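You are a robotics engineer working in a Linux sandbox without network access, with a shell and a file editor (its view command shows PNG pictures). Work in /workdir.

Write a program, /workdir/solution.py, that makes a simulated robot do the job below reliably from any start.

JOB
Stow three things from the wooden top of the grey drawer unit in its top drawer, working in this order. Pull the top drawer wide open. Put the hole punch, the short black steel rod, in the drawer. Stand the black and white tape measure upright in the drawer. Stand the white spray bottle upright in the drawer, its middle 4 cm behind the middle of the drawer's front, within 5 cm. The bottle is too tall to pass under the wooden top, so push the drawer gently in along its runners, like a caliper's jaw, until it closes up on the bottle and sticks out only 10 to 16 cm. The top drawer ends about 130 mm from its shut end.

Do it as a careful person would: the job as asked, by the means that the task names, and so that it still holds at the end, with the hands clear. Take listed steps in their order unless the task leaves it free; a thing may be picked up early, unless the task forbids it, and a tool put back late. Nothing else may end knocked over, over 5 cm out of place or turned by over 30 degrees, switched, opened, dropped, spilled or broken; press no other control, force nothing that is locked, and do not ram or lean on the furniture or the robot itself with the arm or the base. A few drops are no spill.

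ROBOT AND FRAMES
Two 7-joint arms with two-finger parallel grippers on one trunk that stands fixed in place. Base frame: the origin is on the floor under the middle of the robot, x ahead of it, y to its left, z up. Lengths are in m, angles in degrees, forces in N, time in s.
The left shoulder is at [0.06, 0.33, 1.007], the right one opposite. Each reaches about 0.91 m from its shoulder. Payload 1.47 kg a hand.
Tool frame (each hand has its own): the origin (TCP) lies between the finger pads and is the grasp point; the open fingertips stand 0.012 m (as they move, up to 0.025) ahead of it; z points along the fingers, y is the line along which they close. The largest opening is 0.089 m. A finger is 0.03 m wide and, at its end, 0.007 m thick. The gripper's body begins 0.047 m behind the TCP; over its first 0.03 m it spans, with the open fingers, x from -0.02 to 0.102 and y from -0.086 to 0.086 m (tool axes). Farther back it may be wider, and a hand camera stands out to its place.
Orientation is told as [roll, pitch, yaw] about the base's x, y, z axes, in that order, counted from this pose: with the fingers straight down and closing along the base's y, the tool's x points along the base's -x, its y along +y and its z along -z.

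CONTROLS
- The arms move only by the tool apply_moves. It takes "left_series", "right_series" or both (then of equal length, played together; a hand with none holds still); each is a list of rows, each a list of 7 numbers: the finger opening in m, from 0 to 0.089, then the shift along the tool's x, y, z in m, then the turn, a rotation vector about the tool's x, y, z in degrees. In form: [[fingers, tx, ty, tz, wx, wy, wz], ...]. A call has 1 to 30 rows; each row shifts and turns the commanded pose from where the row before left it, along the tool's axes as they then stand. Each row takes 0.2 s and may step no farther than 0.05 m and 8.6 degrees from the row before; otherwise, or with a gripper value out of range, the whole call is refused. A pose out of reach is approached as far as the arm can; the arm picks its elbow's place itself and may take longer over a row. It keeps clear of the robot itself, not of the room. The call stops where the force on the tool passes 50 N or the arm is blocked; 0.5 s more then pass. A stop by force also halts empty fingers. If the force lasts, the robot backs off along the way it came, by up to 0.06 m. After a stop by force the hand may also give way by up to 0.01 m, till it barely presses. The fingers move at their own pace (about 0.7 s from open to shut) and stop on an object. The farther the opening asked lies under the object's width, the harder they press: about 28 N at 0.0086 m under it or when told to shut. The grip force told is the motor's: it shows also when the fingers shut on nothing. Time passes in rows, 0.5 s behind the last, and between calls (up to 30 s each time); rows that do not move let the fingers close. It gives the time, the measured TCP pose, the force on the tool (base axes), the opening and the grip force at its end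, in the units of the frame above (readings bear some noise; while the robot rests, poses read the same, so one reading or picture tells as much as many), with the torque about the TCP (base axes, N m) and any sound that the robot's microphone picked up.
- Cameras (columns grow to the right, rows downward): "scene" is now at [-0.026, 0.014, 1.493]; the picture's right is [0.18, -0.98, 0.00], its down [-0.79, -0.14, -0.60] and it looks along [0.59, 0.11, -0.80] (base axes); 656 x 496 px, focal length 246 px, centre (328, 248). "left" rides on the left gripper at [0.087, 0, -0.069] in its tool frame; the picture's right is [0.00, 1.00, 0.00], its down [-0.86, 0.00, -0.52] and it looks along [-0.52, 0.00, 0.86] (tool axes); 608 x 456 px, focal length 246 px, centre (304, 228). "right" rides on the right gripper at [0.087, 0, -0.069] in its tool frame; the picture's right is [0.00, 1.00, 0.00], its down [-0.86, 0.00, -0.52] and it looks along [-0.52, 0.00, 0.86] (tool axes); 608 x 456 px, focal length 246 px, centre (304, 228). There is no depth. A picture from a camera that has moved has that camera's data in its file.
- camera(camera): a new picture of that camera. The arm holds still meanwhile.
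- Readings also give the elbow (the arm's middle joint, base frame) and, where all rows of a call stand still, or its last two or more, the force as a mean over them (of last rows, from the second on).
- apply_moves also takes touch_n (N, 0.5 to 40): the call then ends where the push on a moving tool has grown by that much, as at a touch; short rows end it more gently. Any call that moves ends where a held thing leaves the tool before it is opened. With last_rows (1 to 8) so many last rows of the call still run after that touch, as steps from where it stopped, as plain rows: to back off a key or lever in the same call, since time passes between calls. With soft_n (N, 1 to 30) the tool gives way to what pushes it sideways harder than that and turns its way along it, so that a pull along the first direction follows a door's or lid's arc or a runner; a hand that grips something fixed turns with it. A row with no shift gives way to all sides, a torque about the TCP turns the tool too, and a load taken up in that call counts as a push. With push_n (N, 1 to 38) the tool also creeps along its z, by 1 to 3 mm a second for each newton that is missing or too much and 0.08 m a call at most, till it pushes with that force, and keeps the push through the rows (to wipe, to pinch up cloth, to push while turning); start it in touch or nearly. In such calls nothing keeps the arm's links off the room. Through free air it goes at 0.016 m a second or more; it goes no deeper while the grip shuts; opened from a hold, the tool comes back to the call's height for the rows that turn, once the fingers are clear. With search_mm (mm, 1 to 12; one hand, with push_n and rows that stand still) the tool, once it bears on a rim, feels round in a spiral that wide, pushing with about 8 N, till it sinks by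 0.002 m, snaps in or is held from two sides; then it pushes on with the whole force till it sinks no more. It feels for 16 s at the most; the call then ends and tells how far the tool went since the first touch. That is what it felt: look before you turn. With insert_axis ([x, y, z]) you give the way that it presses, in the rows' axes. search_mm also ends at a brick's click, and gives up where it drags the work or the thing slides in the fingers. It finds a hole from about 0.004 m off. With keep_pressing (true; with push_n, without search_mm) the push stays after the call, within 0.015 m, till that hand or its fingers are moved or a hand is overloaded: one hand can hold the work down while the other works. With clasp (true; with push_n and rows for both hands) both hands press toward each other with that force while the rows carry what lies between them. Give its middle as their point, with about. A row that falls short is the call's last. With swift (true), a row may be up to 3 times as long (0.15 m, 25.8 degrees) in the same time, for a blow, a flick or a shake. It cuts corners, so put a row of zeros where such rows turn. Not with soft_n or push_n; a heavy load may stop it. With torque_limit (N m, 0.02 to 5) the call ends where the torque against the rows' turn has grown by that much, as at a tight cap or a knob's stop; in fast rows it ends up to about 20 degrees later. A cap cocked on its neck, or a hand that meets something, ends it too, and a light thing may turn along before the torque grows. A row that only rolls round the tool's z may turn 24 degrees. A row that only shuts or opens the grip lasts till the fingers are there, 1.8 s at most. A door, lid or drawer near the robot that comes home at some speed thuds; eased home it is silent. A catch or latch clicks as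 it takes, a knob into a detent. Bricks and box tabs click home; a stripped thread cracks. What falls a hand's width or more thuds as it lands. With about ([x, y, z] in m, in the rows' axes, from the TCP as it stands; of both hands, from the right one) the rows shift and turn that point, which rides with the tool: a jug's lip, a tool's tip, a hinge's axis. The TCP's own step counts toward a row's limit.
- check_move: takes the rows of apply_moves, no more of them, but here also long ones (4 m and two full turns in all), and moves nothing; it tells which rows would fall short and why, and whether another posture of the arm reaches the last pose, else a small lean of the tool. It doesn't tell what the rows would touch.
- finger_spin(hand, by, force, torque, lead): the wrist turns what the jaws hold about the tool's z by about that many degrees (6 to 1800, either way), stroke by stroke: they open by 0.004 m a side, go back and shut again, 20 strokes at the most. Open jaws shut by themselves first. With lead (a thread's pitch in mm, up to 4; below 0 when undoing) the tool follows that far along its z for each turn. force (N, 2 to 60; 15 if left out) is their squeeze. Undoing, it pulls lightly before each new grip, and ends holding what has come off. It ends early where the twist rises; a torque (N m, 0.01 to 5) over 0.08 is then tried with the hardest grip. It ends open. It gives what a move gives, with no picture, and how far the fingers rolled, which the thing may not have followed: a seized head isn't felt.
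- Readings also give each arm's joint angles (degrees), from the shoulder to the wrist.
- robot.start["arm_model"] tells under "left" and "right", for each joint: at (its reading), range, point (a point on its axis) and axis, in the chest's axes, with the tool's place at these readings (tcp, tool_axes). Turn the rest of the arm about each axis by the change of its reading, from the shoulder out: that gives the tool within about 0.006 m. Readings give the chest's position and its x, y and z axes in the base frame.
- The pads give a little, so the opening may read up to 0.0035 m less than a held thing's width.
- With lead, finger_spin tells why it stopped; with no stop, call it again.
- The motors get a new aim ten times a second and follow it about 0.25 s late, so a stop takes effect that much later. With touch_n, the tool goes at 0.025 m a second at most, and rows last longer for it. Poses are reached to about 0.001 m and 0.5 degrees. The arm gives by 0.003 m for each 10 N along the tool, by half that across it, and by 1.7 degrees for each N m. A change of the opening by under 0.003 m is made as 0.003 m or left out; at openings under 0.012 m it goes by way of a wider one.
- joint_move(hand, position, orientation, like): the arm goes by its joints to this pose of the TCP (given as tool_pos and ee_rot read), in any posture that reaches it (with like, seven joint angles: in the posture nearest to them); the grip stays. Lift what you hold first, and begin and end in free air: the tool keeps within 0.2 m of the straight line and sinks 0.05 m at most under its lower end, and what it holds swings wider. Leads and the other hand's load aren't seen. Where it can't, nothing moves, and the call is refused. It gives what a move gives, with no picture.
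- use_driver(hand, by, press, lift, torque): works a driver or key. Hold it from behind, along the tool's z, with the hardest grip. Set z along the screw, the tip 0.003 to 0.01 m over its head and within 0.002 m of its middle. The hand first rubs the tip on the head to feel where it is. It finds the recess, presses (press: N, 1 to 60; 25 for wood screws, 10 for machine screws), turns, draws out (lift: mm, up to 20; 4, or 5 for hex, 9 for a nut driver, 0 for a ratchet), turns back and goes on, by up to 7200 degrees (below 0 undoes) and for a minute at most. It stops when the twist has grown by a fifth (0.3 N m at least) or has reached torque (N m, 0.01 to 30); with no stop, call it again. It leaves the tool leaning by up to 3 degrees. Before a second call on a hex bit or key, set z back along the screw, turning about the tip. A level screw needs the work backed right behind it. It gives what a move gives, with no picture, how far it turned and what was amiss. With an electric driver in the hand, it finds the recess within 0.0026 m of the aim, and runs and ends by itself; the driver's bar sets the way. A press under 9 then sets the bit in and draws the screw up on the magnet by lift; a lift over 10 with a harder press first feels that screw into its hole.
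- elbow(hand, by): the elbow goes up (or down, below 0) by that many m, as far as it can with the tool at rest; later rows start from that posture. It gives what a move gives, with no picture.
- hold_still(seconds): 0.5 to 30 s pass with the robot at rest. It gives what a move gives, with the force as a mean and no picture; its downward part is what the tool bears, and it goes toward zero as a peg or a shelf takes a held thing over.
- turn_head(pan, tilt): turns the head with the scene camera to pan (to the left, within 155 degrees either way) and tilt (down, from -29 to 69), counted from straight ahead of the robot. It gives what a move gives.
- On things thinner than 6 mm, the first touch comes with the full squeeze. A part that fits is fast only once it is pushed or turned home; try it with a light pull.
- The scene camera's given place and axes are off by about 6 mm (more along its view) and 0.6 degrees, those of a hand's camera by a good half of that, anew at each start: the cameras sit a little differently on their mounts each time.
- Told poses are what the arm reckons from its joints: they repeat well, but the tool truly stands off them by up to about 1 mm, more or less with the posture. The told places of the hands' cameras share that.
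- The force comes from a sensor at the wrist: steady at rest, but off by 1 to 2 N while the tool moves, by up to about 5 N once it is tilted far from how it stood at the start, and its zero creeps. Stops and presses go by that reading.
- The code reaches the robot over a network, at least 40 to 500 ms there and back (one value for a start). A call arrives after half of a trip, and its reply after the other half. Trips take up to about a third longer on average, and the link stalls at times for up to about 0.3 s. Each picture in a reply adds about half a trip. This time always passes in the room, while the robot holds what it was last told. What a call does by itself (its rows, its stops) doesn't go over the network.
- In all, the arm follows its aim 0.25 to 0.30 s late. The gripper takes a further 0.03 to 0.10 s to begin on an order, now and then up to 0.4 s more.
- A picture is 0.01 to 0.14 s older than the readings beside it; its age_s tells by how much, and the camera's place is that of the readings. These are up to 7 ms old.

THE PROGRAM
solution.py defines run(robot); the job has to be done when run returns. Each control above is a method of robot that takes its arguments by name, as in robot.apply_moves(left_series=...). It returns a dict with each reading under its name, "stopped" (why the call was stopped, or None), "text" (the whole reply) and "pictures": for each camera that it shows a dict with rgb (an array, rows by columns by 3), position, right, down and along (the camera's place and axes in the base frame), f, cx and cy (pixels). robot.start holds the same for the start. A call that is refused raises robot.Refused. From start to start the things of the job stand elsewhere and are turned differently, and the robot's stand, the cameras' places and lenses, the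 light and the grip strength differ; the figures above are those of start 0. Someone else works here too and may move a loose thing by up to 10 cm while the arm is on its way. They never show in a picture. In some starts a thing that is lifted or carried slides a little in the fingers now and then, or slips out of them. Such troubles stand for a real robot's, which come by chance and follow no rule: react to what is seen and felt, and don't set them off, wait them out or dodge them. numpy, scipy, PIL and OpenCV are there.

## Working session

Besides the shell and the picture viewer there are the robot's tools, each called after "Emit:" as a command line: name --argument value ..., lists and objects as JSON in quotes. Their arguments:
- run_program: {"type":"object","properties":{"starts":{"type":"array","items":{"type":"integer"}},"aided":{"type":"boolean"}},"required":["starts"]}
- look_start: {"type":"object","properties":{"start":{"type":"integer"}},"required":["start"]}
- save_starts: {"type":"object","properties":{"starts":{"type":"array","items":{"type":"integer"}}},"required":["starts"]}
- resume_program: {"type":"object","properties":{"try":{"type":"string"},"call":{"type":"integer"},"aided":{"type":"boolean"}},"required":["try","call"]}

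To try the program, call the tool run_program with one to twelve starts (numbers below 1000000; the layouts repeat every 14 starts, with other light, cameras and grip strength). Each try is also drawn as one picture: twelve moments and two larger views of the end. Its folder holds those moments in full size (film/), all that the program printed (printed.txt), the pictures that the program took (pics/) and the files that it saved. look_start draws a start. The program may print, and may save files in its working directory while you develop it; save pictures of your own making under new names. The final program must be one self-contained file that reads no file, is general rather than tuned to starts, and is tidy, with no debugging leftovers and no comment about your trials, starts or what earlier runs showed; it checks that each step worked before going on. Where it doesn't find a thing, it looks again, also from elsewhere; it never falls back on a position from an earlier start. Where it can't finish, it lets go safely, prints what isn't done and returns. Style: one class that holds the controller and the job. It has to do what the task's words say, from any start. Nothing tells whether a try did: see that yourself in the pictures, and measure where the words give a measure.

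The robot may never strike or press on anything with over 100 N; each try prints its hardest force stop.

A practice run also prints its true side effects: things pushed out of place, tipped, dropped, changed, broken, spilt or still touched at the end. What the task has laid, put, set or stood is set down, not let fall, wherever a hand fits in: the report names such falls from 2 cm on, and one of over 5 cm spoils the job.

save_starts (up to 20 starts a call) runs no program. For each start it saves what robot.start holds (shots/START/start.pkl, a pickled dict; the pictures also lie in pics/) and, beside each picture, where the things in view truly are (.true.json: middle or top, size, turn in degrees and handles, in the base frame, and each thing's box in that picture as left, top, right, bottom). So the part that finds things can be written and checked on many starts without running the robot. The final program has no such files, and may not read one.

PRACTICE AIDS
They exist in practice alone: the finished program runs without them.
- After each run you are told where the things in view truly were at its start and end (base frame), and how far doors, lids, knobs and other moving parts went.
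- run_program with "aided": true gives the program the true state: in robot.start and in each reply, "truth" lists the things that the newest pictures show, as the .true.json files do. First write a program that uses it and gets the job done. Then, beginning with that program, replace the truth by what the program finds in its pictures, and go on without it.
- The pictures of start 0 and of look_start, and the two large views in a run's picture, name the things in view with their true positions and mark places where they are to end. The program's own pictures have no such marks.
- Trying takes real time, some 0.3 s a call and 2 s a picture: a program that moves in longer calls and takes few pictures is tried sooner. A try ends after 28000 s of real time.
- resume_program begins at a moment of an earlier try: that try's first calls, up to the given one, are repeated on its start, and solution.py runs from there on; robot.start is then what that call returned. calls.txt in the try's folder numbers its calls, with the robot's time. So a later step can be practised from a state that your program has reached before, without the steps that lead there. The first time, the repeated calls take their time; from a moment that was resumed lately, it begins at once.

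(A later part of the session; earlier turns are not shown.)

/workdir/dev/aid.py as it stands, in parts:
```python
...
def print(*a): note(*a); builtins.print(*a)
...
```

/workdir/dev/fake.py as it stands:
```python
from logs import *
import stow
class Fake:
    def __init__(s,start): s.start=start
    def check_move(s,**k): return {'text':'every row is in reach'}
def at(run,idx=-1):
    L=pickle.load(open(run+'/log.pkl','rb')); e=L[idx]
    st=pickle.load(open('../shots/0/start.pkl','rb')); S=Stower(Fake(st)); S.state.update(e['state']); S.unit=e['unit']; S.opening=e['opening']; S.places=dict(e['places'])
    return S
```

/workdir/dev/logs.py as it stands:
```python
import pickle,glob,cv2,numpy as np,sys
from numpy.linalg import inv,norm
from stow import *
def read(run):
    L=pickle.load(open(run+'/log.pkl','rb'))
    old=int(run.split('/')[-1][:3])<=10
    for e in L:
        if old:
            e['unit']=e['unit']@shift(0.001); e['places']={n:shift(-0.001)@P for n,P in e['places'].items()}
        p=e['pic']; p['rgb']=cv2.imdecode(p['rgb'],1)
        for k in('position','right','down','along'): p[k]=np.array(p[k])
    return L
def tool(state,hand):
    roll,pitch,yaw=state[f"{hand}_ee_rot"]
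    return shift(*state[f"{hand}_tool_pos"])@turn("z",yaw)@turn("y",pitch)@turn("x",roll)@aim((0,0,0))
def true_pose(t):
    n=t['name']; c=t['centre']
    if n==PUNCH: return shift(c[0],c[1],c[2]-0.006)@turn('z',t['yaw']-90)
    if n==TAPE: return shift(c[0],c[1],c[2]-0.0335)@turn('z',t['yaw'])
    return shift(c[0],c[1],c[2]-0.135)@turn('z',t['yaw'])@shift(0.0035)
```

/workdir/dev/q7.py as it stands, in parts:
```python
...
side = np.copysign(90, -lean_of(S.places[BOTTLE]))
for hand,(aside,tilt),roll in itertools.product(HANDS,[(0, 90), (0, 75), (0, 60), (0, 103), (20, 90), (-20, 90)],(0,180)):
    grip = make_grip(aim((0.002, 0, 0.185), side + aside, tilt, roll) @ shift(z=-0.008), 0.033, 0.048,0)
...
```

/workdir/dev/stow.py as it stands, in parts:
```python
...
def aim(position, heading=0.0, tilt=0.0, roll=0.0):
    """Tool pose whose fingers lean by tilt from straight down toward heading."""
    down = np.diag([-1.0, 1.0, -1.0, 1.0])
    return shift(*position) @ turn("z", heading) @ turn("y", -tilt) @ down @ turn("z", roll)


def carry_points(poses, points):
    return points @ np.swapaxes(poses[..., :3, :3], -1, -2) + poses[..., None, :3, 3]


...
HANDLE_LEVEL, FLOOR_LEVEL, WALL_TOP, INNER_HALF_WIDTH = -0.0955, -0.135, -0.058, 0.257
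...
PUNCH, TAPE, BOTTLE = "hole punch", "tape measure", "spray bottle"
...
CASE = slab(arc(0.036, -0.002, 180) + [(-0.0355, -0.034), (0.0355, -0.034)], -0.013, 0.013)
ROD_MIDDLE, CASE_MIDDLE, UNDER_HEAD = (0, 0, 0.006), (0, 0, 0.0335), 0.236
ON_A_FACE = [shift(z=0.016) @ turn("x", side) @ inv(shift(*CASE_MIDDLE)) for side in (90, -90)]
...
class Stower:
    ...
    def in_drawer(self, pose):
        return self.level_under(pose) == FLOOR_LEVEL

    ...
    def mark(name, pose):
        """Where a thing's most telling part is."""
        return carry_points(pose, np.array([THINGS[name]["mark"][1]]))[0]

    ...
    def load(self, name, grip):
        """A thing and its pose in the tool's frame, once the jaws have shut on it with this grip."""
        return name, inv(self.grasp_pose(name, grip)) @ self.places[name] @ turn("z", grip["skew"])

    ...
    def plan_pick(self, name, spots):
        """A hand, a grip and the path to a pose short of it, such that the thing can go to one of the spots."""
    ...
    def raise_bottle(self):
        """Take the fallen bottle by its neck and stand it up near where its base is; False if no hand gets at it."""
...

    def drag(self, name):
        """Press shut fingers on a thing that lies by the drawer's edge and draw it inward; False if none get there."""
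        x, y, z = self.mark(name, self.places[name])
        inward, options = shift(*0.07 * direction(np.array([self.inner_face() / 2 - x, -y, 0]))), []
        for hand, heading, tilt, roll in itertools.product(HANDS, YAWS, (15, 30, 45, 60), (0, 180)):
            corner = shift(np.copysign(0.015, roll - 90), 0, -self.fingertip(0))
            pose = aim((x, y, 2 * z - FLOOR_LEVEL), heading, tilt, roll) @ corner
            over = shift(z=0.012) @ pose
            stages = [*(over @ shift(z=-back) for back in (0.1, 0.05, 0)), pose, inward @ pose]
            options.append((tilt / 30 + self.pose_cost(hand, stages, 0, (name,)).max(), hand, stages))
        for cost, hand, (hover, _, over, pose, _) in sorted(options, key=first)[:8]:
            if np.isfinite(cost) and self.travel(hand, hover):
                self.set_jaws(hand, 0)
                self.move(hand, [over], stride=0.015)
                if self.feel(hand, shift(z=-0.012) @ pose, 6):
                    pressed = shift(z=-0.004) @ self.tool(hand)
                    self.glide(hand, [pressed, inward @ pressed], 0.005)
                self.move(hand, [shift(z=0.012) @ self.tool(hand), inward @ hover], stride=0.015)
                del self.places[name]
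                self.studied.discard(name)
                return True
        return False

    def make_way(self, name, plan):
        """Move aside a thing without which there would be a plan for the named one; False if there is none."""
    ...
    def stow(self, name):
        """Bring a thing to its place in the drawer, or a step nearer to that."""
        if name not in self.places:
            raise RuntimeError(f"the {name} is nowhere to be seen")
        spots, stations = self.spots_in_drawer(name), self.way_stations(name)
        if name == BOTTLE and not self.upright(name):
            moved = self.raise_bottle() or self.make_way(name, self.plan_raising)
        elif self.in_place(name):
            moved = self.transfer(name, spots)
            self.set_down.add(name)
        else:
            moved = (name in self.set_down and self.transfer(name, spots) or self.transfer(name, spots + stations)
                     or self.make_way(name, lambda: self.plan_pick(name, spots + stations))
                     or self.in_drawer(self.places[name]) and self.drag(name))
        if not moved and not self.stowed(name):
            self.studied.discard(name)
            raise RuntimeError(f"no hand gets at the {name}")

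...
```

```bash
cd /workdir/dev; cat drop.py; ls -d ../runs/* | sed 's/.*\///; s/_.*//' | uniq -c | tr '\n' ' '; echo; grep -h -E "left the tool" ../runs/*/log.txt | grep -E "^ +[0-9]" | cut -c1-110 | awk '{print}' | head -70
```

```text
class Dropper(Logged):
    """practice only: opens the jaws once per thing part way along the carry, to exercise the recovery"""
    def __init__(self,robot):
        super().__init__(robot)
        self.rng=np.random.default_rng(int(robot.start['pictures']['scene']['rgb'].sum())%100000)
        self.todo={TAPE:self.rng.uniform(0.45,1.3),BOTTLE:self.rng.uniform(0.55,1.3)}
    def glide(self,hand,path,stride=0.035,swing=8.0,**o):
        n=self.held and self.held[0]; f=self.todo.get(n)
        if f and ((stride==0.025 and f<1) or (stride==0.02 and f>=1)):
            rows=self.rows(hand,path,stride,swing); k=int(len(rows)*(f if f<1 else (f-1)*2)); w=self.width(hand)
            rows=rows[:k+3]; k=max(0,len(rows)-4)
            for r in rows[k:]: r[0]=min(0.089,w+0.012)
            for b in range(0,len(rows),30): self.call('apply_moves',**{hand+'_series':rows[b:b+30]})
            del self.todo[n]; note('Trouble DROP',n,round(f,2),np.round(self.tool(hand)[:3,3],3).tolist())
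            self.call('hold_still',seconds=1); self.set_jaws(hand,0)
            return 'dropped on purpose'
        return super().glide(hand,path,stride,swing,**o)
def run(robot):
    try: Dropper(robot).work()
    except Exception: print(traceback.format_exc()[-900:])
    finally: pickle.dump(LOG,open('log.pkl','wb'))
      1 002       1 003       1 004       1 005       1 006       2 007       1 008       7 009       8 010       4 013      12 014       1 015       1 016      12 017       4 018       8 019       8 020      10 021       1 022       1 023       1 024       1 025       1 026       7 027       1 028       1 029      12 030       1 031       1 032       1 033       1 034       1 035       1 036       1 037       1 038      12 039      12 040       1 041       1 042       6 043      12 044       1 045 
   94.8 r n16  [-0.0899, 0.1299, 0.0571] F [0.8, -0.2, 0.4] w 0.0 q [26, 19, 20, 99, 13, 52, 113] st 0.0 stopp
  124.7 l n28  [-0.0925, 0.0976, -0.0847] F [-0.2, 0.1, -0.1] w 0.0 q [43, 11, -12, 132, 4, 37, -103] st 0.0 s
  162.1 l n16  [-0.0917, -0.0517, -0.0836] F [-0.7, -0.4, 0.3] w 0.0 q [46, 25, -1, 110, 0, 44, -120] st 0.0 s
  197.7 l n8  [-0.0891, -0.1121, -0.0825] F [0.0, -0.3, 0.1] w 0.0 q [52, 32, -4, 98, 3, 49, -119] st 0.0 stop
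  109.0 r n21  [-0.0752, 0.0934, 0.0561] F [0.2, 0.1, -0.1] w 0.0 q [8, 0, 33, 123, 20, 44, 117] st 0.0 stoppe
  106.5 r n21  [0.071, -0.043, 0.0529] F [0.3, -0.1, -0.7] M [0.04, 0.07, 0.0] w 0.0 q [-1, 15, 25, 103, 2, 58
  139.0 r n15  [0.0277, -0.0233, 0.0525] F [0.4, -0.5, -0.3] M [0.07, 0.07, 0.01] w 0.0 q [-3, 8, 30, 113, 4, 
  324.3 r n6  [-0.0695, -0.0064, 0.1732] F [0.7, -0.1, -0.3] M [0.04, 0.1, 0.04] w 0.0 q [13, -14, 13, 119, 22
  143.9 r n18  [-0.0903, -0.1304, 0.0599] F [0.4, -0.7, -0.4] M [0.05, 0.02, 0.03] w 0.0 q [110, -25, -60, 137
  109.9 l n14 {'touch_n': 2.5} [-0.0898, -0.1289, -0.0653] F [0.1, 0.0, 0.3] M [0.0, 0.01, 0.01] w 0.0 q [30, 
  210.7 l n18  [-0.2769, -0.0037, 0.1516] F [-0.6, 0.2, 1.0] M [0.08, -0.07, 0.07] w 0.0 q [46, -30, 8, 144, 4
  157.7 r n21  [0.151, -0.0282, 0.055] F [0.8, -0.7, 0.4] M [0.09, 0.15, 0.09] w 0.0 q [27, 13, -6, 120, -24, 
  195.1 r n6  [-0.0904, 0.1302, -0.0195] F [1.1, 0.4, -0.5] M [0.01, 0.16, 0.12] w 0.0 q [28, 9, 17, 131, 69, 
  104.4 r n18  [0.0562, 0.0391, 0.0511] F [-0.1, 0.1, -0.6] M [0.0, -0.01, -0.01] w 0.0 q [23, 22, 11, 92, -5,
  189.1 r n18  [-0.0901, -0.1311, 0.0606] F [-0.5, 0.5, -0.1] M [-0.06, -0.06, 0.02] w 0.0128 q [58, -12, -12,
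  189.7 r n6  [-0.09, -0.1311, 0.0563] F [-0.8, 0.6, 0.5] M [-0.02, -0.07, 0.04] w 0.0 q [58, -12, -12, 137, -
  233.3 l n30  [-0.1785, 0.1101, 0.2837] F [-0.9, -0.7, -0.9] M [0.1, -0.03, -0.08] w 0.0 q [62, 17, -35, 64, 
  109.1 r n15  [0.0306, -0.0074, 0.0531] F [-0.3, -0.2, -0.5] M [0.02, -0.03, -0.01] w 0.0 q [14, 18, 11, 97, 
  138.6 r n4  [0.0971, -0.0104, 0.0526] F [0.0, 0.0, -0.4] M [-0.01, 0.0, 0.0] w 0.0 q [12, 30, 12, 81, 2, 63,
  181.7 r n18  [-0.0895, 0.1303, 0.0604] F [-0.1, -0.1, -0.2] M [0.03, -0.03, -0.01] w 0.0 q [128, 48, -78, 11
  111.9 r n7  [-0.1163, 0.0952, -0.0065] F [-0.8, 0.0, -0.8] M [0.03, -0.17, -0.01] w 0.0 q [79, 11, -29, 128,
  477.6 r n5  [-0.0914, 0.0415, -0.031] F [-1.1, 0.3, -1.5] M [0.07, -0.08, -0.06] w 0.0 q [52, 12, -24, 125, 
   98.6 r n4  [0.1133, 0.0049, 0.0544] F [0.7, -0.2, 0.8] M [-0.01, 0.11, 0.05] w 0.0 q [16, 38, 10, 70, 13, 6
  162.0 r n24  [-0.0906, 0.1298, 0.0597] F [0.1, -0.3, -0.1] M [0.04, 0.01, 0.03] w 0.0076 q [58, 7, 5, 117, -
  358.3 r n30  [-0.1976, 0.0452, -0.0471] F [-0.5, -0.8, 0.5] M [0.11, -0.08, -0.03] w 0.0 q [71, 5, -23, 131,
  499.1 r n21  [-0.2543, 0.0078, 0.0743] F [1.3, 0.3, -0.5] M [-0.08, -0.03, -0.22] w 0.0 q [66, 38, 12, 93, -
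  200.9 l n9  [-0.1102, -0.1299, 0.0595] F [0.2, 0.0, -0.1] M [0.01, 0.01, -0.03] w 0.0003 q [58, 26, 0, 84, 0
  116.9 l n18  [0.0712, 0.0213, 0.0517] F [0.4, -0.2, -0.1] M [0.02, 0.06, -0.02] w 0.0 q [30, 29, -5, 82, 12,
  158.4 r n15  [-0.0009, 0.008, 0.0526] F [0.3, 0.0, -0.1] M [-0.01, 0.06, 0.03] w 0.0 q [40, 17, -8, 99, 11, 
  202.8 r n15 {'touch_n': 2.5} [-0.1097, -0.1284, -0.0888] F [0.1, 0.0, -0.2] M [0.0, 0.03, 0.01] w 0.0 q [36,
  453.1 l n17  [-0.2948, 0.0077, 0.1716] F [0.3, 0.0, 0.0] M [0.0, 0.06, -0.03] w 0.0 q [147, 73, -138, 137, 7
  415.9 r n30  [-0.1073, -0.1272, 0.0289] F [0.2, -1.1, 0.1] M [0.08, 0.05, 0.12] w 0.0 q [66, -19, -24, 153, 
  273.0 l n6  [-0.0709, 0.0087, 0.2274] F [1.1, 0.1, 0.2] M [0.01, 0.16, -0.09] w 0.0 q [32, -7, 3, 108, 27, 6
  243.0 l n3  [0.1287, 0.2389, 0.3039] F [-0.9, 0.0, 0.2] M [0.0, -0.1, 0.04] w 0.0 q [23, 9, -14, 79, 10, 63,
  290.5 l n18  [-0.0685, 0.0066, 0.2854] F [-0.9, 0.3, 0.3] M [-0.03, -0.1, 0.08] w 0.0 q [30, 2, 2, 87, 26, 7
```

```bash
cd /workdir/dev; export OMP_NUM_THREADS=1 OPENBLAS_NUM_THREADS=1; sed -e 's/\[(0, 90), (0, 75), (0, 60), (0, 103), (20, 90), (-20, 90)\]/[(30,90),(40,90),(50,90),(40,75),(40,60),(30,60),(40,103)]/' q7.py > q8.py; python q8.py
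cat > q9.py <<'E'
from fake import *
np.set_printoptions(precision=3,suppress=True,linewidth=200)
S=at('../runs/045_start417'); L=pickle.load(open('../runs/045_start417/log.pkl','rb')); S.places=dict(L[-1]['places'])
P=S.places[BOTTLE]
for h in (0.03,0.06,0.09,0.12,0.15,0.185,0.25):
    print(h,carry_points(P,np.array([(0,0,h),(0,0.029,h),(-0.03,0.024,h)])).round(3).tolist())
E
python q9.py
```

```text
[[ 0.976  0.056 -0.209  0.007]
 [-0.216  0.253 -0.943 -0.032]
 [ 0.     0.966  0.259 -0.108]
 [ 0.     0.     0.     1.   ]] 75.0
left 30 90 0 z [ 0.44  -0.327 -0.837] app -0.003 0.017 1.1 way 13 retreat 84 rest 28 gaps 216 -0.027 all 2 2
left 30 90 180 z [ 0.44  -0.327 -0.837] app -0.003 0.017 0.0 way 20 retreat 110 rest 36 gaps 216 -0.027 all 2 2
left 40 90 0 z [ 0.585 -0.333 -0.74 ] app 0.006 0.002 2.2 way 18 retreat 84 rest 26 gaps 188 -0.027 all 4 4
left 40 90 180 z [ 0.585 -0.333 -0.74 ] app 0.006 0.002 0.0 way 32 retreat 100 rest 36 gaps 196 -0.027 all 4 4
left 50 90 0 z [ 0.712 -0.328 -0.621] app 0.009 -0.011 1.0 way 0 retreat 90 rest 30 gaps 182 -0.027 all 0 0
left 50 90 180 z [ 0.712 -0.328 -0.621] app 0.009 -0.011 0.0 way 0 retreat 104 rest 36 gaps 180 -0.027 all 0 0
left 40 75 0 z [ 0.619 -0.077 -0.782] app 0.007 0.011 2.1 way 21 retreat 92 rest 36 gaps 196 -0.027 all 4 4
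left 40 75 180 z [ 0.619 -0.077 -0.782] app 0.007 0.011 0.0 way 36 retreat 136 rest 50 gaps 192 -0.027 all 9 9
left 40 60 0 z [ 0.611  0.183 -0.77 ] app 0.007 -0.003 2.2 way 34 retreat 104 rest 36 gaps 192 -0.027 all 4 4
left 40 60 180 z [ 0.611  0.183 -0.77 ] app 0.007 -0.003 0.3 way 34 retreat 142 rest 52 gaps 188 -0.027 all 10 10
left 30 60 0 z [ 0.485  0.188 -0.854] app -0.001 -0.019 2.2 way 25 retreat 114 rest 36 gaps 216 -0.027 all 2 2
left 30 60 180 z [ 0.485  0.188 -0.854] app -0.001 -0.019 1.0 way 25 retreat 152 rest 48 gaps 216 -0.027 all 7 7
left 40 103 0 z [ 0.523 -0.536 -0.663] app 0.004 -0.003 2.2 way 0 retreat 14 rest 8 gaps 106 -0.027 all 0 0
left 40 103 180 z [ 0.523 -0.536 -0.663] app 0.004 -0.003 0.5 way 0 retreat 16 rest 8 gaps 106 -0.027 all 0 0
right 30 90 0 z [ 0.44  -0.327 -0.837] app -0.003 0.017 1.0 way 14 retreat 66 rest 18 gaps 216 -0.027 all 2 2
right 30 90 180 z [ 0.44  -0.327 -0.837] app -0.003 0.017 2.1 way 25 retreat 66 rest 18 gaps 216 -0.027 all 2 2
right 40 90 0 z [ 0.585 -0.333 -0.74 ] app 0.006 0.002 1.8 way 15 retreat 60 rest 20 gaps 188 -0.027 all 3 3
right 40 90 180 z [ 0.585 -0.333 -0.74 ] app 0.006 0.002 3.6 way 26 retreat 64 rest 20 gaps 196 -0.027 all 3 3
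right 50 90 0 z [ 0.712 -0.328 -0.621] app 0.009 -0.011 inf way 0 retreat 76 rest 28 gaps 182 -0.027 all 0 0
right 50 90 180 z [ 0.712 -0.328 -0.621] app 0.009 -0.011 inf way 0 retreat 78 rest 30 gaps 180 -0.027 all 0 0
right 40 75 0 z [ 0.619 -0.077 -0.782] app 0.007 0.011 inf way 0 retreat 66 rest 18 gaps 196 -0.027 all 0 0
right 40 75 180 z [ 0.619 -0.077 -0.782] app 0.007 0.011 inf way 0 retreat 74 rest 36 gaps 192 -0.027 all 0 0
right 40 60 0 z [ 0.611  0.183 -0.77 ] app 0.007 0.018 inf way 0 retreat 70 rest 22 gaps 192 -0.027 all 0 0
right 40 60 180 z [ 0.611  0.183 -0.77 ] app 0.007 0.009 inf way 0 retreat 90 rest 46 gaps 188 -0.027 all 0 0
right 30 60 0 z [ 0.485  0.188 -0.854] app -0.001 0.023 inf way 35 retreat 68 rest 20 gaps 216 -0.027 all 0 0
right 30 60 180 z [ 0.485  0.188 -0.854] app -0.001 0.018 inf way 35 retreat 90 rest 44 gaps 216 -0.027 all 3 3
right 40 103 0 z [ 0.523 -0.536 -0.663] app 0.004 -0.003 0.7 way 0 retreat 14 rest 8 gaps 106 -0.027 all 0 0
right 40 103 180 z [ 0.523 -0.536 -0.663] app 0.004 -0.003 3.0 way 0 retreat 22 rest 12 gaps 106 -0.027 all 0 0
0.03 [[0.001, -0.06, -0.1], [0.003, -0.052, -0.072], [-0.027, -0.047, -0.077]]
0.06 [[-0.005, -0.088, -0.092], [-0.003, -0.081, -0.064], [-0.033, -0.076, -0.069]]
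0.09 [[-0.011, -0.116, -0.085], [-0.01, -0.109, -0.057], [-0.039, -0.104, -0.061]]
0.12 [[-0.018, -0.145, -0.077], [-0.016, -0.137, -0.049], [-0.046, -0.132, -0.054]]
0.15 [[-0.024, -0.173, -0.069], [-0.022, -0.166, -0.041], [-0.052, -0.16, -0.046]]
0.185 [[-0.031, -0.206, -0.06], [-0.03, -0.199, -0.032], [-0.059, -0.193, -0.037]]
0.25 [[-0.045, -0.267, -0.043], [-0.043, -0.26, -0.015], [-0.073, -0.255, -0.02]]
```

```bash
cd /workdir/dev; export OMP_NUM_THREADS=1 OPENBLAS_NUM_THREADS=1; python - <<'E'
s=open('stow.py').read()
s=s.replace('''    def drag(self, name):
        """Press shut fingers on a thing that lies by the drawer's edge and draw it inward; False if none get there."""
        x, y, z = self.mark(name, self.places[name])
''','''    def crest(self, name):
        """The middle of the upper side of a thing in the drawer; of the fallen bottle, that of its belly."""
        if name == BOTTLE:
            return carry_points(self.places[name], np.array([BELLY]))[0] + (0, 0, 0.029)
        x, y, z = self.mark(name, self.places[name])
        return x, y, 2 * z - FLOOR_LEVEL

    def drag(self, name):
        """Press shut fingers on a thing that lies by the drawer's edge and draw it inward; False if none get there."""
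        if not self.in_drawer(self.places[name]):
            return False
        x, y, z = self.crest(name)
''')
s=s.replace("pose = aim((x, y, 2 * z - FLOOR_LEVEL), heading, tilt, roll) @ corner","pose = aim((x, y, z), heading, tilt, roll) @ corner")
s=s.replace("ROD_MIDDLE, CASE_MIDDLE, UNDER_HEAD = (0, 0, 0.006), (0, 0, 0.0335), 0.236","ROD_MIDDLE, CASE_MIDDLE, BELLY, UNDER_HEAD = (0, 0, 0.006), (0, 0, 0.0335), (0, 0, 0.1), 0.236")
s=s.replace("moved = self.raise_bottle() or self.make_way(name, self.plan_raising)","moved = self.raise_bottle() or self.make_way(name, self.plan_raising) or self.drag(name)")
s=s.replace('''                     or self.make_way(name, lambda: self.plan_pick(name, spots + stations))
                     or self.in_drawer(self.places[name]) and self.drag(name))''','''                     or self.make_way(name, lambda: self.plan_pick(name, spots + stations))
                     or name != BOTTLE and self.drag(name))''')
open('stow.py','w').write(s)
E
diff stow_v10.py stow.py; python mkres.py 043_start53 38 PUNCH,TAPE
```

```text
188c188
< ROD_MIDDLE, CASE_MIDDLE, UNDER_HEAD = (0, 0, 0.006), (0, 0, 0.0335), 0.236
---
> ROD_MIDDLE, CASE_MIDDLE, BELLY, UNDER_HEAD = (0, 0, 0.006), (0, 0, 0.0335), (0, 0, 0.1), 0.236
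1268a1269,1275
>     def crest(self, name):
>         """The middle of the upper side of a thing in the drawer; of the fallen bottle, that of its belly."""
>         if name == BOTTLE:
>             return carry_points(self.places[name], np.array([BELLY]))[0] + (0, 0, 0.029)
>         x, y, z = self.mark(name, self.places[name])
>         return x, y, 2 * z - FLOOR_LEVEL
> 
1271c1278,1280
<         x, y, z = self.mark(name, self.places[name])
---
>         if not self.in_drawer(self.places[name]):
>             return False
>         x, y, z = self.crest(name)
1275c1284
<             pose = aim((x, y, 2 * z - FLOOR_LEVEL), heading, tilt, roll) @ corner
---
>             pose = aim((x, y, z), heading, tilt, roll) @ corner
1308c1317
<             moved = self.raise_bottle() or self.make_way(name, self.plan_raising)
---
>             moved = self.raise_bottle() or self.make_way(name, self.plan_raising) or self.drag(name)
1315c1324
<                      or self.in_drawer(self.places[name]) and self.drag(name))
---
>                      or name != BOTTLE and self.drag(name))
```

Emit:
resume_program --try "044_start417" --call 253 --aided true

```text
start 417: the program ran to its end; ended at 1363 s after 471 calls; force stops 0; side effects: none; picture: runs/046_start417/film.png
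truly, at the start (base frame, m): top drawer middle [0.725, -0.05, 0.779], slid to 0.0 (shut 0.0, open 0.475); hole punch middle [0.598, -0.053, 0.901], turned 180.0 degrees; tape measure middle [0.803, 0.131, 0.928], turned 70.0 degrees; spray bottle middle [0.601, 0.061, 1.03], turned 12.0 degrees; spray bottle trigger middle [0.565, 0.053, 1.12], turned to -0.0 degrees (shut 0.0, open 20.0)
truly, at the end (base frame, m): top drawer middle [0.379, -0.05, 0.779], slid to 0.346 (shut 0.0, open 0.475); hole punch middle [0.378, 0.095, 0.766], turned 153.0 degrees; top drawer inside top [0.445, -0.05, 0.76], turned -90.0 degrees; tape measure middle [0.281, -0.108, 0.794], turned 136.0 degrees; spray bottle middle [0.386, -0.051, 0.895], turned 0.0 degrees; spray bottle trigger middle [0.35, -0.051, 0.986], turned to -0.0 degrees (shut 0.0, open 20.0)
truly, parts that move: top drawer slides from 0 (shut) to 475 (open) mm: 0 at the start, 0 to 346 on the way, 346 at the end; spray bottle trigger turns from 0 (shut) to 20 (open) degrees: -0 at the start, -0 to -0 on the way, -0 at the end; second drawer slides from 0 (shut) to 475 (open) mm: 0 at the start, 0 to 0 on the way, 0 at the end; third drawer slides from 0 (shut) to 475 (open) mm: 0 at the start, 0 to 0 on the way, 0 at the end
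Trouble: no hand gets at the tape measure.
Trouble: no hand gets at the tape measure.
Trouble: no hand gets at the tape measure.
Trouble: no hand gets at the tape measure.
Trouble: no hand gets at the tape measure.
Trouble: no hand gets at the tape measure.
Trouble: no hand gets at the tape measure.
Trouble: no hand gets at the tape measure.
Trouble: no hand gets at the tape measure.
Trouble: the right hand did not arrive: out of reach.
Not done: stow the spray bottle; push the drawer up to the bottle.
```

```bash
cd /workdir/dev; grep -v -E "CHECK" ../runs/046_start417/log.txt | grep -v -E "^ +[0-9.]+ [lr] n(12|9|10|11) " | cut -c1-290 | head -120
```

```text
STUDY 3 tape @[-0.132, -0.144, -0.135] e[2, -3, 0] 2° tilt1 up1.0 y0.0 True far: tape @[-0.131, -0.138, -0.135] e[3, 3, 0] 5° tilt1 up1.0 cpu 1.7
SURVEY 3 open 0.3465/0.3455 hole @[-0.106, 0.128, -0.135] e[3, 4, 0] 4° tilt88 up1.0 | tape @[-0.132, -0.144, -0.135] e[2, -3, 0] 2° tilt1 up1.0 | spray lean 75 tilt75 centre e[4, -2, 0] ['spra 129', 'tape 42', 'hole 25'] cpu 4.0
RAISE None lean 75.0
RAISE None lean 75.0
RAISE None lean 75.0
  499.4 r n6  [0.0042, -0.1275, 0.0824] F [0.2, 0.0, 0.1] M [-0.02, 0.0, 0.0] w 0.0877 q [34, 10, -18, 101, 7, 83, 14] st 0.0 
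  501.1 r n2  [0.0042, -0.1278, 0.0827] F [0.5, 0.0, -0.1] M [-0.02, 0.05, 0.01] w 0.0 q [34, 10, -18, 101, 7, 83, 14] st 0.0 
  503.2 r n7  [-0.0216, -0.1268, -0.0128] F [0.3, 0.6, 0.6] M [-0.1, -0.02, 0.03] w 0.0 q [34, 10, -17, 117, 8, 67, 13] st 0.0 
  504.9 r n5 {'touch_n': 6} [-0.021, -0.1263, -0.0255] F [0.2, 0.1, 1.2] M [-0.03, 0.0, 0.01] w 0.0 q [38, 12, -21, 117, 9, 65, 11] st 0.0 stopped in row 5 (right hand): TOUCH
MOVED 508.0 tape measure (0.356, -0.191, 0.794, 89.0, 1) -> (0.355, -0.178, 0.794, 97.0, 1)
MOVED 508.0 spray bottle (0.462, -0.207, 0.822, -10.0, 75) -> (0.415, -0.171, 0.788, -23.0, 91)
  509.3 r n3  [-0.0723, -0.0778, -0.0296] F [0.2, 0.2, 0.1] M [-0.04, 0.0, 0.01] w 0.0 q [43, 6, -17, 125, 9, 62, 20] st 0.0 
  511.6 r n8  [-0.0458, -0.0777, 0.0834] F [0.3, 0.3, 0.1] M [-0.06, 0.0, 0.02] w 0.0 q [41, 4, -17, 108, 7, 81, 22] st 0.0 
  517.0 r n6  [-0.1889, -0.3307, 0.3048] F [0.2, -0.1, 0.3] M [-0.01, 0.01, 0.03] w 0.0877 q [0, -52, -17, 123, 10, 92, 123] st 0.0 
SURVEY 6 open 0.3465/0.3455 hole @[-0.106, 0.128, -0.135] e[3, 4, 0] 4° tilt88 up1.0 | tape @[-0.132, -0.144, -0.135] e[3, -16, 0] -6° tilt1 up1.0 BAD | spray lean 90 tilt91 centre e[1, -1, 0] ['spra 88', 'tape 31', 'hole 28'] cpu 2.5
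RAISE None lean 90.0
RAISE ('right', [0.0, -1.0, -0.0], array([60.  ,  0.06,  0.08,  0.  ])) lean 90.0
PLAN tape measure None cpu 0.1
RAISE None lean 90.0
  541.4 l n2  [-0.0732, -0.0915, 0.059] F [0.1, -0.6, 0.0] M [0.09, 0.02, 0.06] w 0.0 q [62, 17, -6, 99, -12, 55, -116] st 0.0 
  543.6 l n7  [-0.0476, -0.0917, -0.0383] F [0.0, -0.2, 0.1] M [0.04, 0.01, 0.05] w 0.0 q [61, 27, -8, 102, -11, 42, -116] st 0.0 
  545.3 l n5 {'touch_n': 6} [-0.0476, -0.0914, -0.0523] F [0.0, -0.4, 0.5] M [0.09, 0.01, 0.06] w 0.0 q [61, 28, -8, 103, -12, 40, -116] st 0.0 stopped in row 5 (left hand): TOUCH
MOVED 548.5 spray bottle (0.415, -0.172, 0.788, -23.0, 91) -> (0.405, -0.159, 0.788, -15.0, 91)
  550.0 l n4  [-0.0964, -0.0407, -0.0561] F [0.1, -0.4, -0.2] M [0.06, 0.01, 0.05] w 0.0 q [63, 17, -9, 120, -17, 34, -111] st 0.0 
STUDY 10 tape @[-0.134, -0.126, -0.135] e[2, -1, 0] 3° tilt1 up1.0 y0.0 True far: tape @[-0.122, -0.122, -0.135] e[14, 3, 0] 27° tilt1 up1.0 BAD cpu 2.1
SURVEY 10 open 0.3465/0.3455 hole @[-0.106, 0.128, -0.135] e[3, 4, 0] 4° tilt88 up1.0 | tape @[-0.134, -0.126, -0.135] e[2, -1, 0] 3° tilt1 up1.0 | spray lean 90 tilt91 centre e[3, -1, 0] ['spra 77', 'tape 31', 'hole 28'] cpu 4.7
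RAISE None lean 90.0
RAISE ('right', [0.0, -1.0, -0.0], array([30.  ,  0.12,  0.  ,  0.  ])) lean 90.0
PLAN tape measure None cpu 0.2
RAISE None lean 90.0
  616.5 l n2  [-0.0876, -0.0781, 0.0598] F [-0.1, -0.3, -0.4] M [0.04, -0.02, 0.04] w 0.0 q [59, 14, -2, 104, -14, 54, -115] st 0.0 
  618.6 l n7  [-0.0601, -0.077, -0.0377] F [0.0, -0.3, -0.4] M [0.05, -0.01, 0.06] w 0.0 q [56, 23, -2, 107, -16, 41, -113] st 0.0 
  620.5 l n5 {'touch_n': 6} [-0.0594, -0.0774, -0.0525] F [0.0, -0.2, 0.8] M [0.05, 0.02, 0.04] w 0.0 q [56, 25, -2, 107, -17, 39, -112] st 0.0 stopped in row 5 (left hand): TOUCH
MOVED 623.6 tape measure (0.354, -0.175, 0.794, 96.0, 1) -> (0.341, -0.159, 0.794, 103.0, 0)
MOVED 623.6 spray bottle (0.406, -0.159, 0.788, -15.0, 91) -> (0.387, -0.135, 0.788, -6.0, 91)
  624.9 l n3  [-0.1095, -0.0286, -0.0538] F [1.1, -2.4, 4.8] M [0.05, 0.05, 0.07] w 0.0 q [57, 14, -2, 124, -21, 34, -107] st 0.0 
  627.2 l n8  [-0.1345, -0.0254, 0.0559] F [0.3, -0.3, -0.2] M [0.04, 0.04, 0.05] w 0.0 q [57, 1, 0, 120, -16, 51, -111] st 0.0 
STUDY 14 tape @[-0.148, -0.112, -0.135] e[2, -4, 0] 1° tilt1 up1.0 y0.0 True far: tape @[-0.148, -0.109, -0.135] e[2, -1, 0] 4° tilt1 up1.0 cpu 2.0
SURVEY 14 open 0.3465/0.3455 hole @[-0.106, 0.128, -0.135] e[3, 4, 0] 4° tilt88 up1.0 | tape @[-0.148, -0.112, -0.135] e[2, -4, 0] 1° tilt1 up1.0 | spray lean 90 tilt91 centre e[4, -1, 0] ['spra 58', 'tape 34', 'hole 24'] cpu 5.1
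RAISE None lean 90.0
RAISE ('right', [0.0, -1.0, -0.0], array([30.  ,  0.06,  0.  ,  0.  ])) lean 90.0
PLAN tape measure None cpu 0.2
RAISE None lean 90.0
  691.6 l n2  [-0.1094, -0.0517, 0.0605] F [-0.1, -0.2, -0.2] M [0.03, -0.02, 0.06] w 0.0 q [50, 7, 7, 112, -16, 53, -112] st 0.0 
  693.8 l n7  [-0.0833, -0.0509, -0.0378] F [0.0, -0.6, 0.0] M [0.1, 0.01, 0.07] w 0.0 q [53, 18, 1, 115, -19, 39, -110] st 0.0 
  695.6 l n5 {'touch_n': 6} [-0.0834, -0.0511, -0.0522] F [0.0, -0.5, 0.8] M [0.03, 0.04, 0.04] w 0.0 q [53, 19, 1, 116, -21, 37, -109] st 0.0 stopped in row 5 (left hand): TOUCH
MOVED 698.7 tape measure (0.34, -0.158, 0.794, 103.0, 1) -> (0.322, -0.138, 0.794, 112.0, 0)
MOVED 698.7 spray bottle (0.386, -0.134, 0.788, -5.0, 91) -> (0.363, -0.107, 0.788, 4.0, 91)
  700.2 l n4  [-0.1327, -0.0034, -0.0525] F [2.4, -2.1, 4.8] M [0.06, 0.0, 0.06] w 0.0 q [54, 8, 1, 131, -23, 33, -104] st 0.0 
  702.6 l n8  [-0.161, -0.0005, 0.0565] F [0.1, -0.3, -0.5] M [0.05, 0.01, 0.05] w 0.0 q [54, -4, 5, 127, -16, 51, -110] st 0.0 
  JM left 716.0 [-2.2, -51.9, -16.7, 123.4, 10.9, 92.6, 122.4] None
SURVEY 17 open 0.3465/0.3455 hole @[-0.106, 0.128, -0.135] e[5, -1, 0] 8° tilt88 up1.0 | tape @[-0.148, -0.112, -0.135] e[21, -25, 0] -9° tilt1 up1.0 BAD | spray lean 90 tilt91 centre e[3, 0, 0] ['spra 46', 'tape 27', 'hole 20'] cpu 2.9
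RAISE None lean 90.0
RAISE ('right', [0.0, -1.0, -0.0], array([0.  , 0.18, 0.  , 0.  ])) lean 90.0
PLAN tape measure None cpu 0.2
RAISE None lean 90.0
  734.0 l n6  [-0.1396, -0.0199, 0.0591] F [-0.1, -0.2, -0.1] M [0.04, 0.0, 0.06] w 0.0877 q [36, 0, 22, 121, -16, 51, 68] st 0.0 
  736.5 l n2  [-0.1394, -0.0206, 0.058] F [-0.1, -0.2, -0.3] M [0.06, -0.03, 0.05] w 0.0 q [36, 0, 22, 121, -16, 51, 68] st 0.0 
  738.7 l n7  [-0.1149, -0.0206, -0.0373] F [0.0, -0.4, -0.2] M [0.07, 0.0, 0.05] w 0.0 q [36, 11, 19, 125, -27, 38, 75] st 0.0 
  740.5 l n5 {'touch_n': 6} [-0.1136, -0.0198, -0.0523] F [0.3, -0.2, 0.5] M [0.04, 0.03, 0.05] w 0.0 q [36, 13, 19, 125, -28, 36, 77] st 0.0 stopped in row 5 (left hand): TOUCH
MOVED 743.6 hole punch (0.379, 0.08, 0.766, 173.0, 88) -> (0.378, 0.095, 0.766, 153.0, 88)
MOVED 743.6 tape measure (0.321, -0.137, 0.794, 113.0, 1) -> (0.291, -0.106, 0.794, 119.0, 0)
MOVED 743.6 spray bottle (0.362, -0.104, 0.788, 5.0, 91) -> (0.328, -0.069, 0.788, 11.0, 91)
  744.9 l n3  [-0.1617, 0.0266, -0.052] F [2.3, -2.2, 7.1] M [0.04, -0.01, 0.08] w 0.0 q [35, 2, 20, 140, -25, 31, 77] st 0.0 
MOVED 744.9 tape measure (0.291, -0.106, 0.794, 119.0, 0) -> (0.284, -0.098, 0.794, 121.0, 0)
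MOVED 744.9 spray bottle (0.328, -0.069, 0.788, 11.0, 91) -> (0.32, -0.06, 0.788, 13.0, 91)
  747.2 l n8  [-0.1926, 0.0312, 0.0547] F [0.0, -0.2, -0.4] M [0.04, 0.0, 0.06] w 0.0 q [39, -13, 21, 135, -10, 50, 66] st 0.0 
  752.6 l n6  [-0.1891, 0.4293, 0.3044] F [-0.6, -0.5, -0.2] M [0.06, -0.09, 0.11] w 0.088 q [-3, -51, -16, 123, 11, 92, 121] st 0.0 
  771.0 l n6  [-0.1995, 0.1004, 0.318] F [0.0, 0.0, -0.1] M [0.0, -0.01, 0.03] w 0.088 q [83, -17, -24, 91, -7, 104, -141] st 0.7 
  787.8 l n6  [-0.1899, 0.4295, 0.3037] F [-0.3, -0.5, 0.0] M [0.07, -0.04, 0.08] w 0.088 q [-3, -52, -16, 123, 11, 92, 122] st 0.0 
  800.7 l n6  [-0.1923, 0.4314, 0.3026] F [-0.2, -0.2, -0.1] M [0.04, -0.03, 0.07] w 0.088 q [-5, -52, -16, 124, 12, 92, 120] st 0.0 
STUDY 22 tape @[-0.261, -0.062, -0.119] e[-55, -14, 16] -34° tilt1 up0.0 BAD y1.0 True far: tape @[-0.202, -0.044, -0.135] e[4, 4, 0] 12° tilt1 up1.0 cpu 1.6
SURVEY 22 open 0.3465/0.3455 hole @[-0.107, 0.155, -0.135] e[5, 10, 0] 1° tilt88 up1.0 | tape @[-0.261, -0.062, -0.119] e[-55, -14, 16] -34° tilt1 up0.0 BAD | spray lean 90 tilt91 centre e[2, -2, 0] ['spra 7', 'tape 33', 'hole 24', 'spra 127'] cpu 6.6
PLAN tape measure None cpu 0.1
PLAN tape measure None cpu 0.1
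PLAN tape measure None cpu 0.1
PLAN tape measure left z [-0.34, 0.02, -0.94] x [0.94, -0.05, -0.34] [0.0, 0.0, 0.03] 0.072 skew 0 cpu 0.6
PLAN spray bottle None cpu 0.0
Trouble: no hand gets at the tape measure.
STUDY 26 tape @[-0.202, -0.054, -0.119] e[3, -6, 16] -25° tilt1 up0.0 BAD y1.0 True far: tape @[-0.2, -0.04, -0.135] e[6, 8, 0] 14° tilt1 up1.0 cpu 1.7
SURVEY 26 open 0.3465/0.3455 hole @[-0.107, 0.155, -0.135] e[5, 10, 0] 1° tilt88 up1.0 | tape @[-0.202, -0.054, -0.119] e[3, -6, 16] -25° tilt1 up0.0 BAD | spray lean 90 tilt91 centre e[3, -3, 0] ['spra 106', 'tape 30', 'hole 24'] cpu 4.4
PLAN tape measure None cpu 0.1
PLAN tape measure None cpu 0.1
PLAN tape measure left z [-0.17, -0.02, -0.98] x [0.98, 0.1, -0.17] [0.0, 0.0, 0.03] 0.072 skew 0 cpu 0.5
PLAN spray bottle None cpu 0.0
PLAN tape measure None cpu 0.1
Trouble: no hand gets at the tape measure.
STUDY 30 tape @[-0.204, -0.043, -0.119] e[2, 5, 16] -1° tilt1 up0.0 BAD y1.0 True far: tape @[-0.2, -0.042, -0.135] e[6, 6, 0] 11° tilt1 up1.0 cpu 1.6
SURVEY 30 open 0.3465/0.3455 hole @[-0.107, 0.155, -0.135] e[5, 10, 0] 1° tilt88 up1.0 | tape @[-0.204, -0.043, -0.119] e[2, 5, 16] -1° tilt1 up0.0 BAD | spray lean 90 tilt91 centre e[3, -3, 0] ['spra 107', 'tape 30', 'hole 24'] cpu 4.2
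PLAN tape measure None cpu 0.1
PLAN tape measure None cpu 0.1
PLAN tape measure left z [-0.15, -0.09, -0.98] x [0.85, 0.49, -0.17] [0.0, 0.0, 0.03] 0.072 skew 0 cpu 0.5
PLAN spray bottle None cpu 0.0
PLAN tape measure None cpu 0.1
Trouble: no hand gets at the tape measure.
STUDY 34 tape @[-0.225, -0.032, -0.119] e[-20, 16, 16] 50° tilt1 up0.0 BAD y1.0 True far: tape @[-0.2, -0.045, -0.135] e[6, 3, 0] 12° tilt1 up1.0 cpu 1.6
SURVEY 34 open 0.3465/0.3455 hole @[-0.107, 0.155, -0.135] e[5, 10, 0] 1° tilt88 up1.0 | tape @[-0.225, -0.032, -0.119] e[-20, 16, 16] 50° tilt1 up0.0 BAD | spray lean 90 tilt91 centre e[6, -2, 0] ['spra 99', 'tape 32', 'hole 21'] cpu 4.3
PLAN tape measure None cpu 0.1
PLAN tape measure None cpu 0.1
PLAN tape measure left z [-0.34, 0.05, -0.94] x [0.93, -0.15, -0.34] [0.0, 0.0, 0.034] 0.067 skew 0 cpu 0.4
PLAN spray bottle None cpu 0.0
PLAN tape measure None cpu 0.1
Trouble: no hand gets at the tape measure.
STUDY 38 tape @[-0.204, -0.044, -0.119] e[2, 4, 16] -2° tilt1 up0.0 BAD y1.0 True far: tape @[-0.2, -0.045, -0.135] e[6, 3, 0] 12° tilt1 up1.0 cpu 1.6
SURVEY 38 open 0.3465/0.3455 hole @[-0.107, 0.155, -0.135] e[5, 10, 0] 1° tilt88 up1.0 | tape @[-0.204, -0.044, -0.119] e[2, 4, 16] -2° tilt1 up0.0 BAD | spray lean 90 tilt91 centre e[6, -2, 0] ['spra 108', 'tape 32', 'hole 21'] cpu 4.4
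PLAN tape measure None cpu 0.1
PLAN tape measure None cpu 0.1
PLAN tape measure left z [-0.15, -0.08, -0.98] x [0.87, 0.47, -0.17] [0.0, 0.0, 0.03] 0.072 skew 0 cpu 0.6
PLAN spray bottle None cpu 0.0
PLAN tape measure None cpu 0.1
Trouble: no hand gets at the tape measure.
STUDY 42 tape @[-0.189, -0.073, -0.096] e[17, -25, 39] -1° tilt1 up-0.1 BAD y0.0 True far: tape @[-0.204, -0.044, -0.119] e[2, 4, 16] -2° tilt1 up0.0 BAD cpu 1.9
SURVEY 42 open 0.3465/0.3455 hole @[-0.107, 0.155, -0.135] e[5, 10, 0] 1° tilt88 up1.0 | tape @[-0.189, -0.073, -0.096] e[17, -25, 39] -1° tilt1 up-0.1 BAD | spray lean 90 tilt91 centre e[6, -2, 0] ['spra 96', 'tape 25', 'hole 22'] cpu 4.6
PLAN tape measure None cpu 0.1
PLAN tape measure None cpu 0.1
PLAN tape measure None cpu 0.4
PLAN tape measure None cpu 0.1
  910.7 l n2  [-0.2251, -0.0438, 0.0698] F [0.0, -0.1, -0.2] M [0.02, 0.0, 0.05] w 0.0 q [72, -3, -2, 123, -17, 56, -100] st 0.0 
  912.8 l n7  [-0.1981, -0.0431, -0.0261] F [-0.2, -0.3, -0.3] M [0.06, -0.05, 0.07] w 0.0 q [69, 6, -3, 128, -20, 40, -99] st 0.0 
  914.6 l n5 {'touch_n': 6} [-0.1978, -0.0446, -0.0407] F [-0.3, -0.4, 1.3] M [0.0, -0.01, 0.06] w 0.0 q [69, 8, -3, 129, -21, 38, -98] st 0.0 stopped in row 5 (left hand): TOUCH
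```

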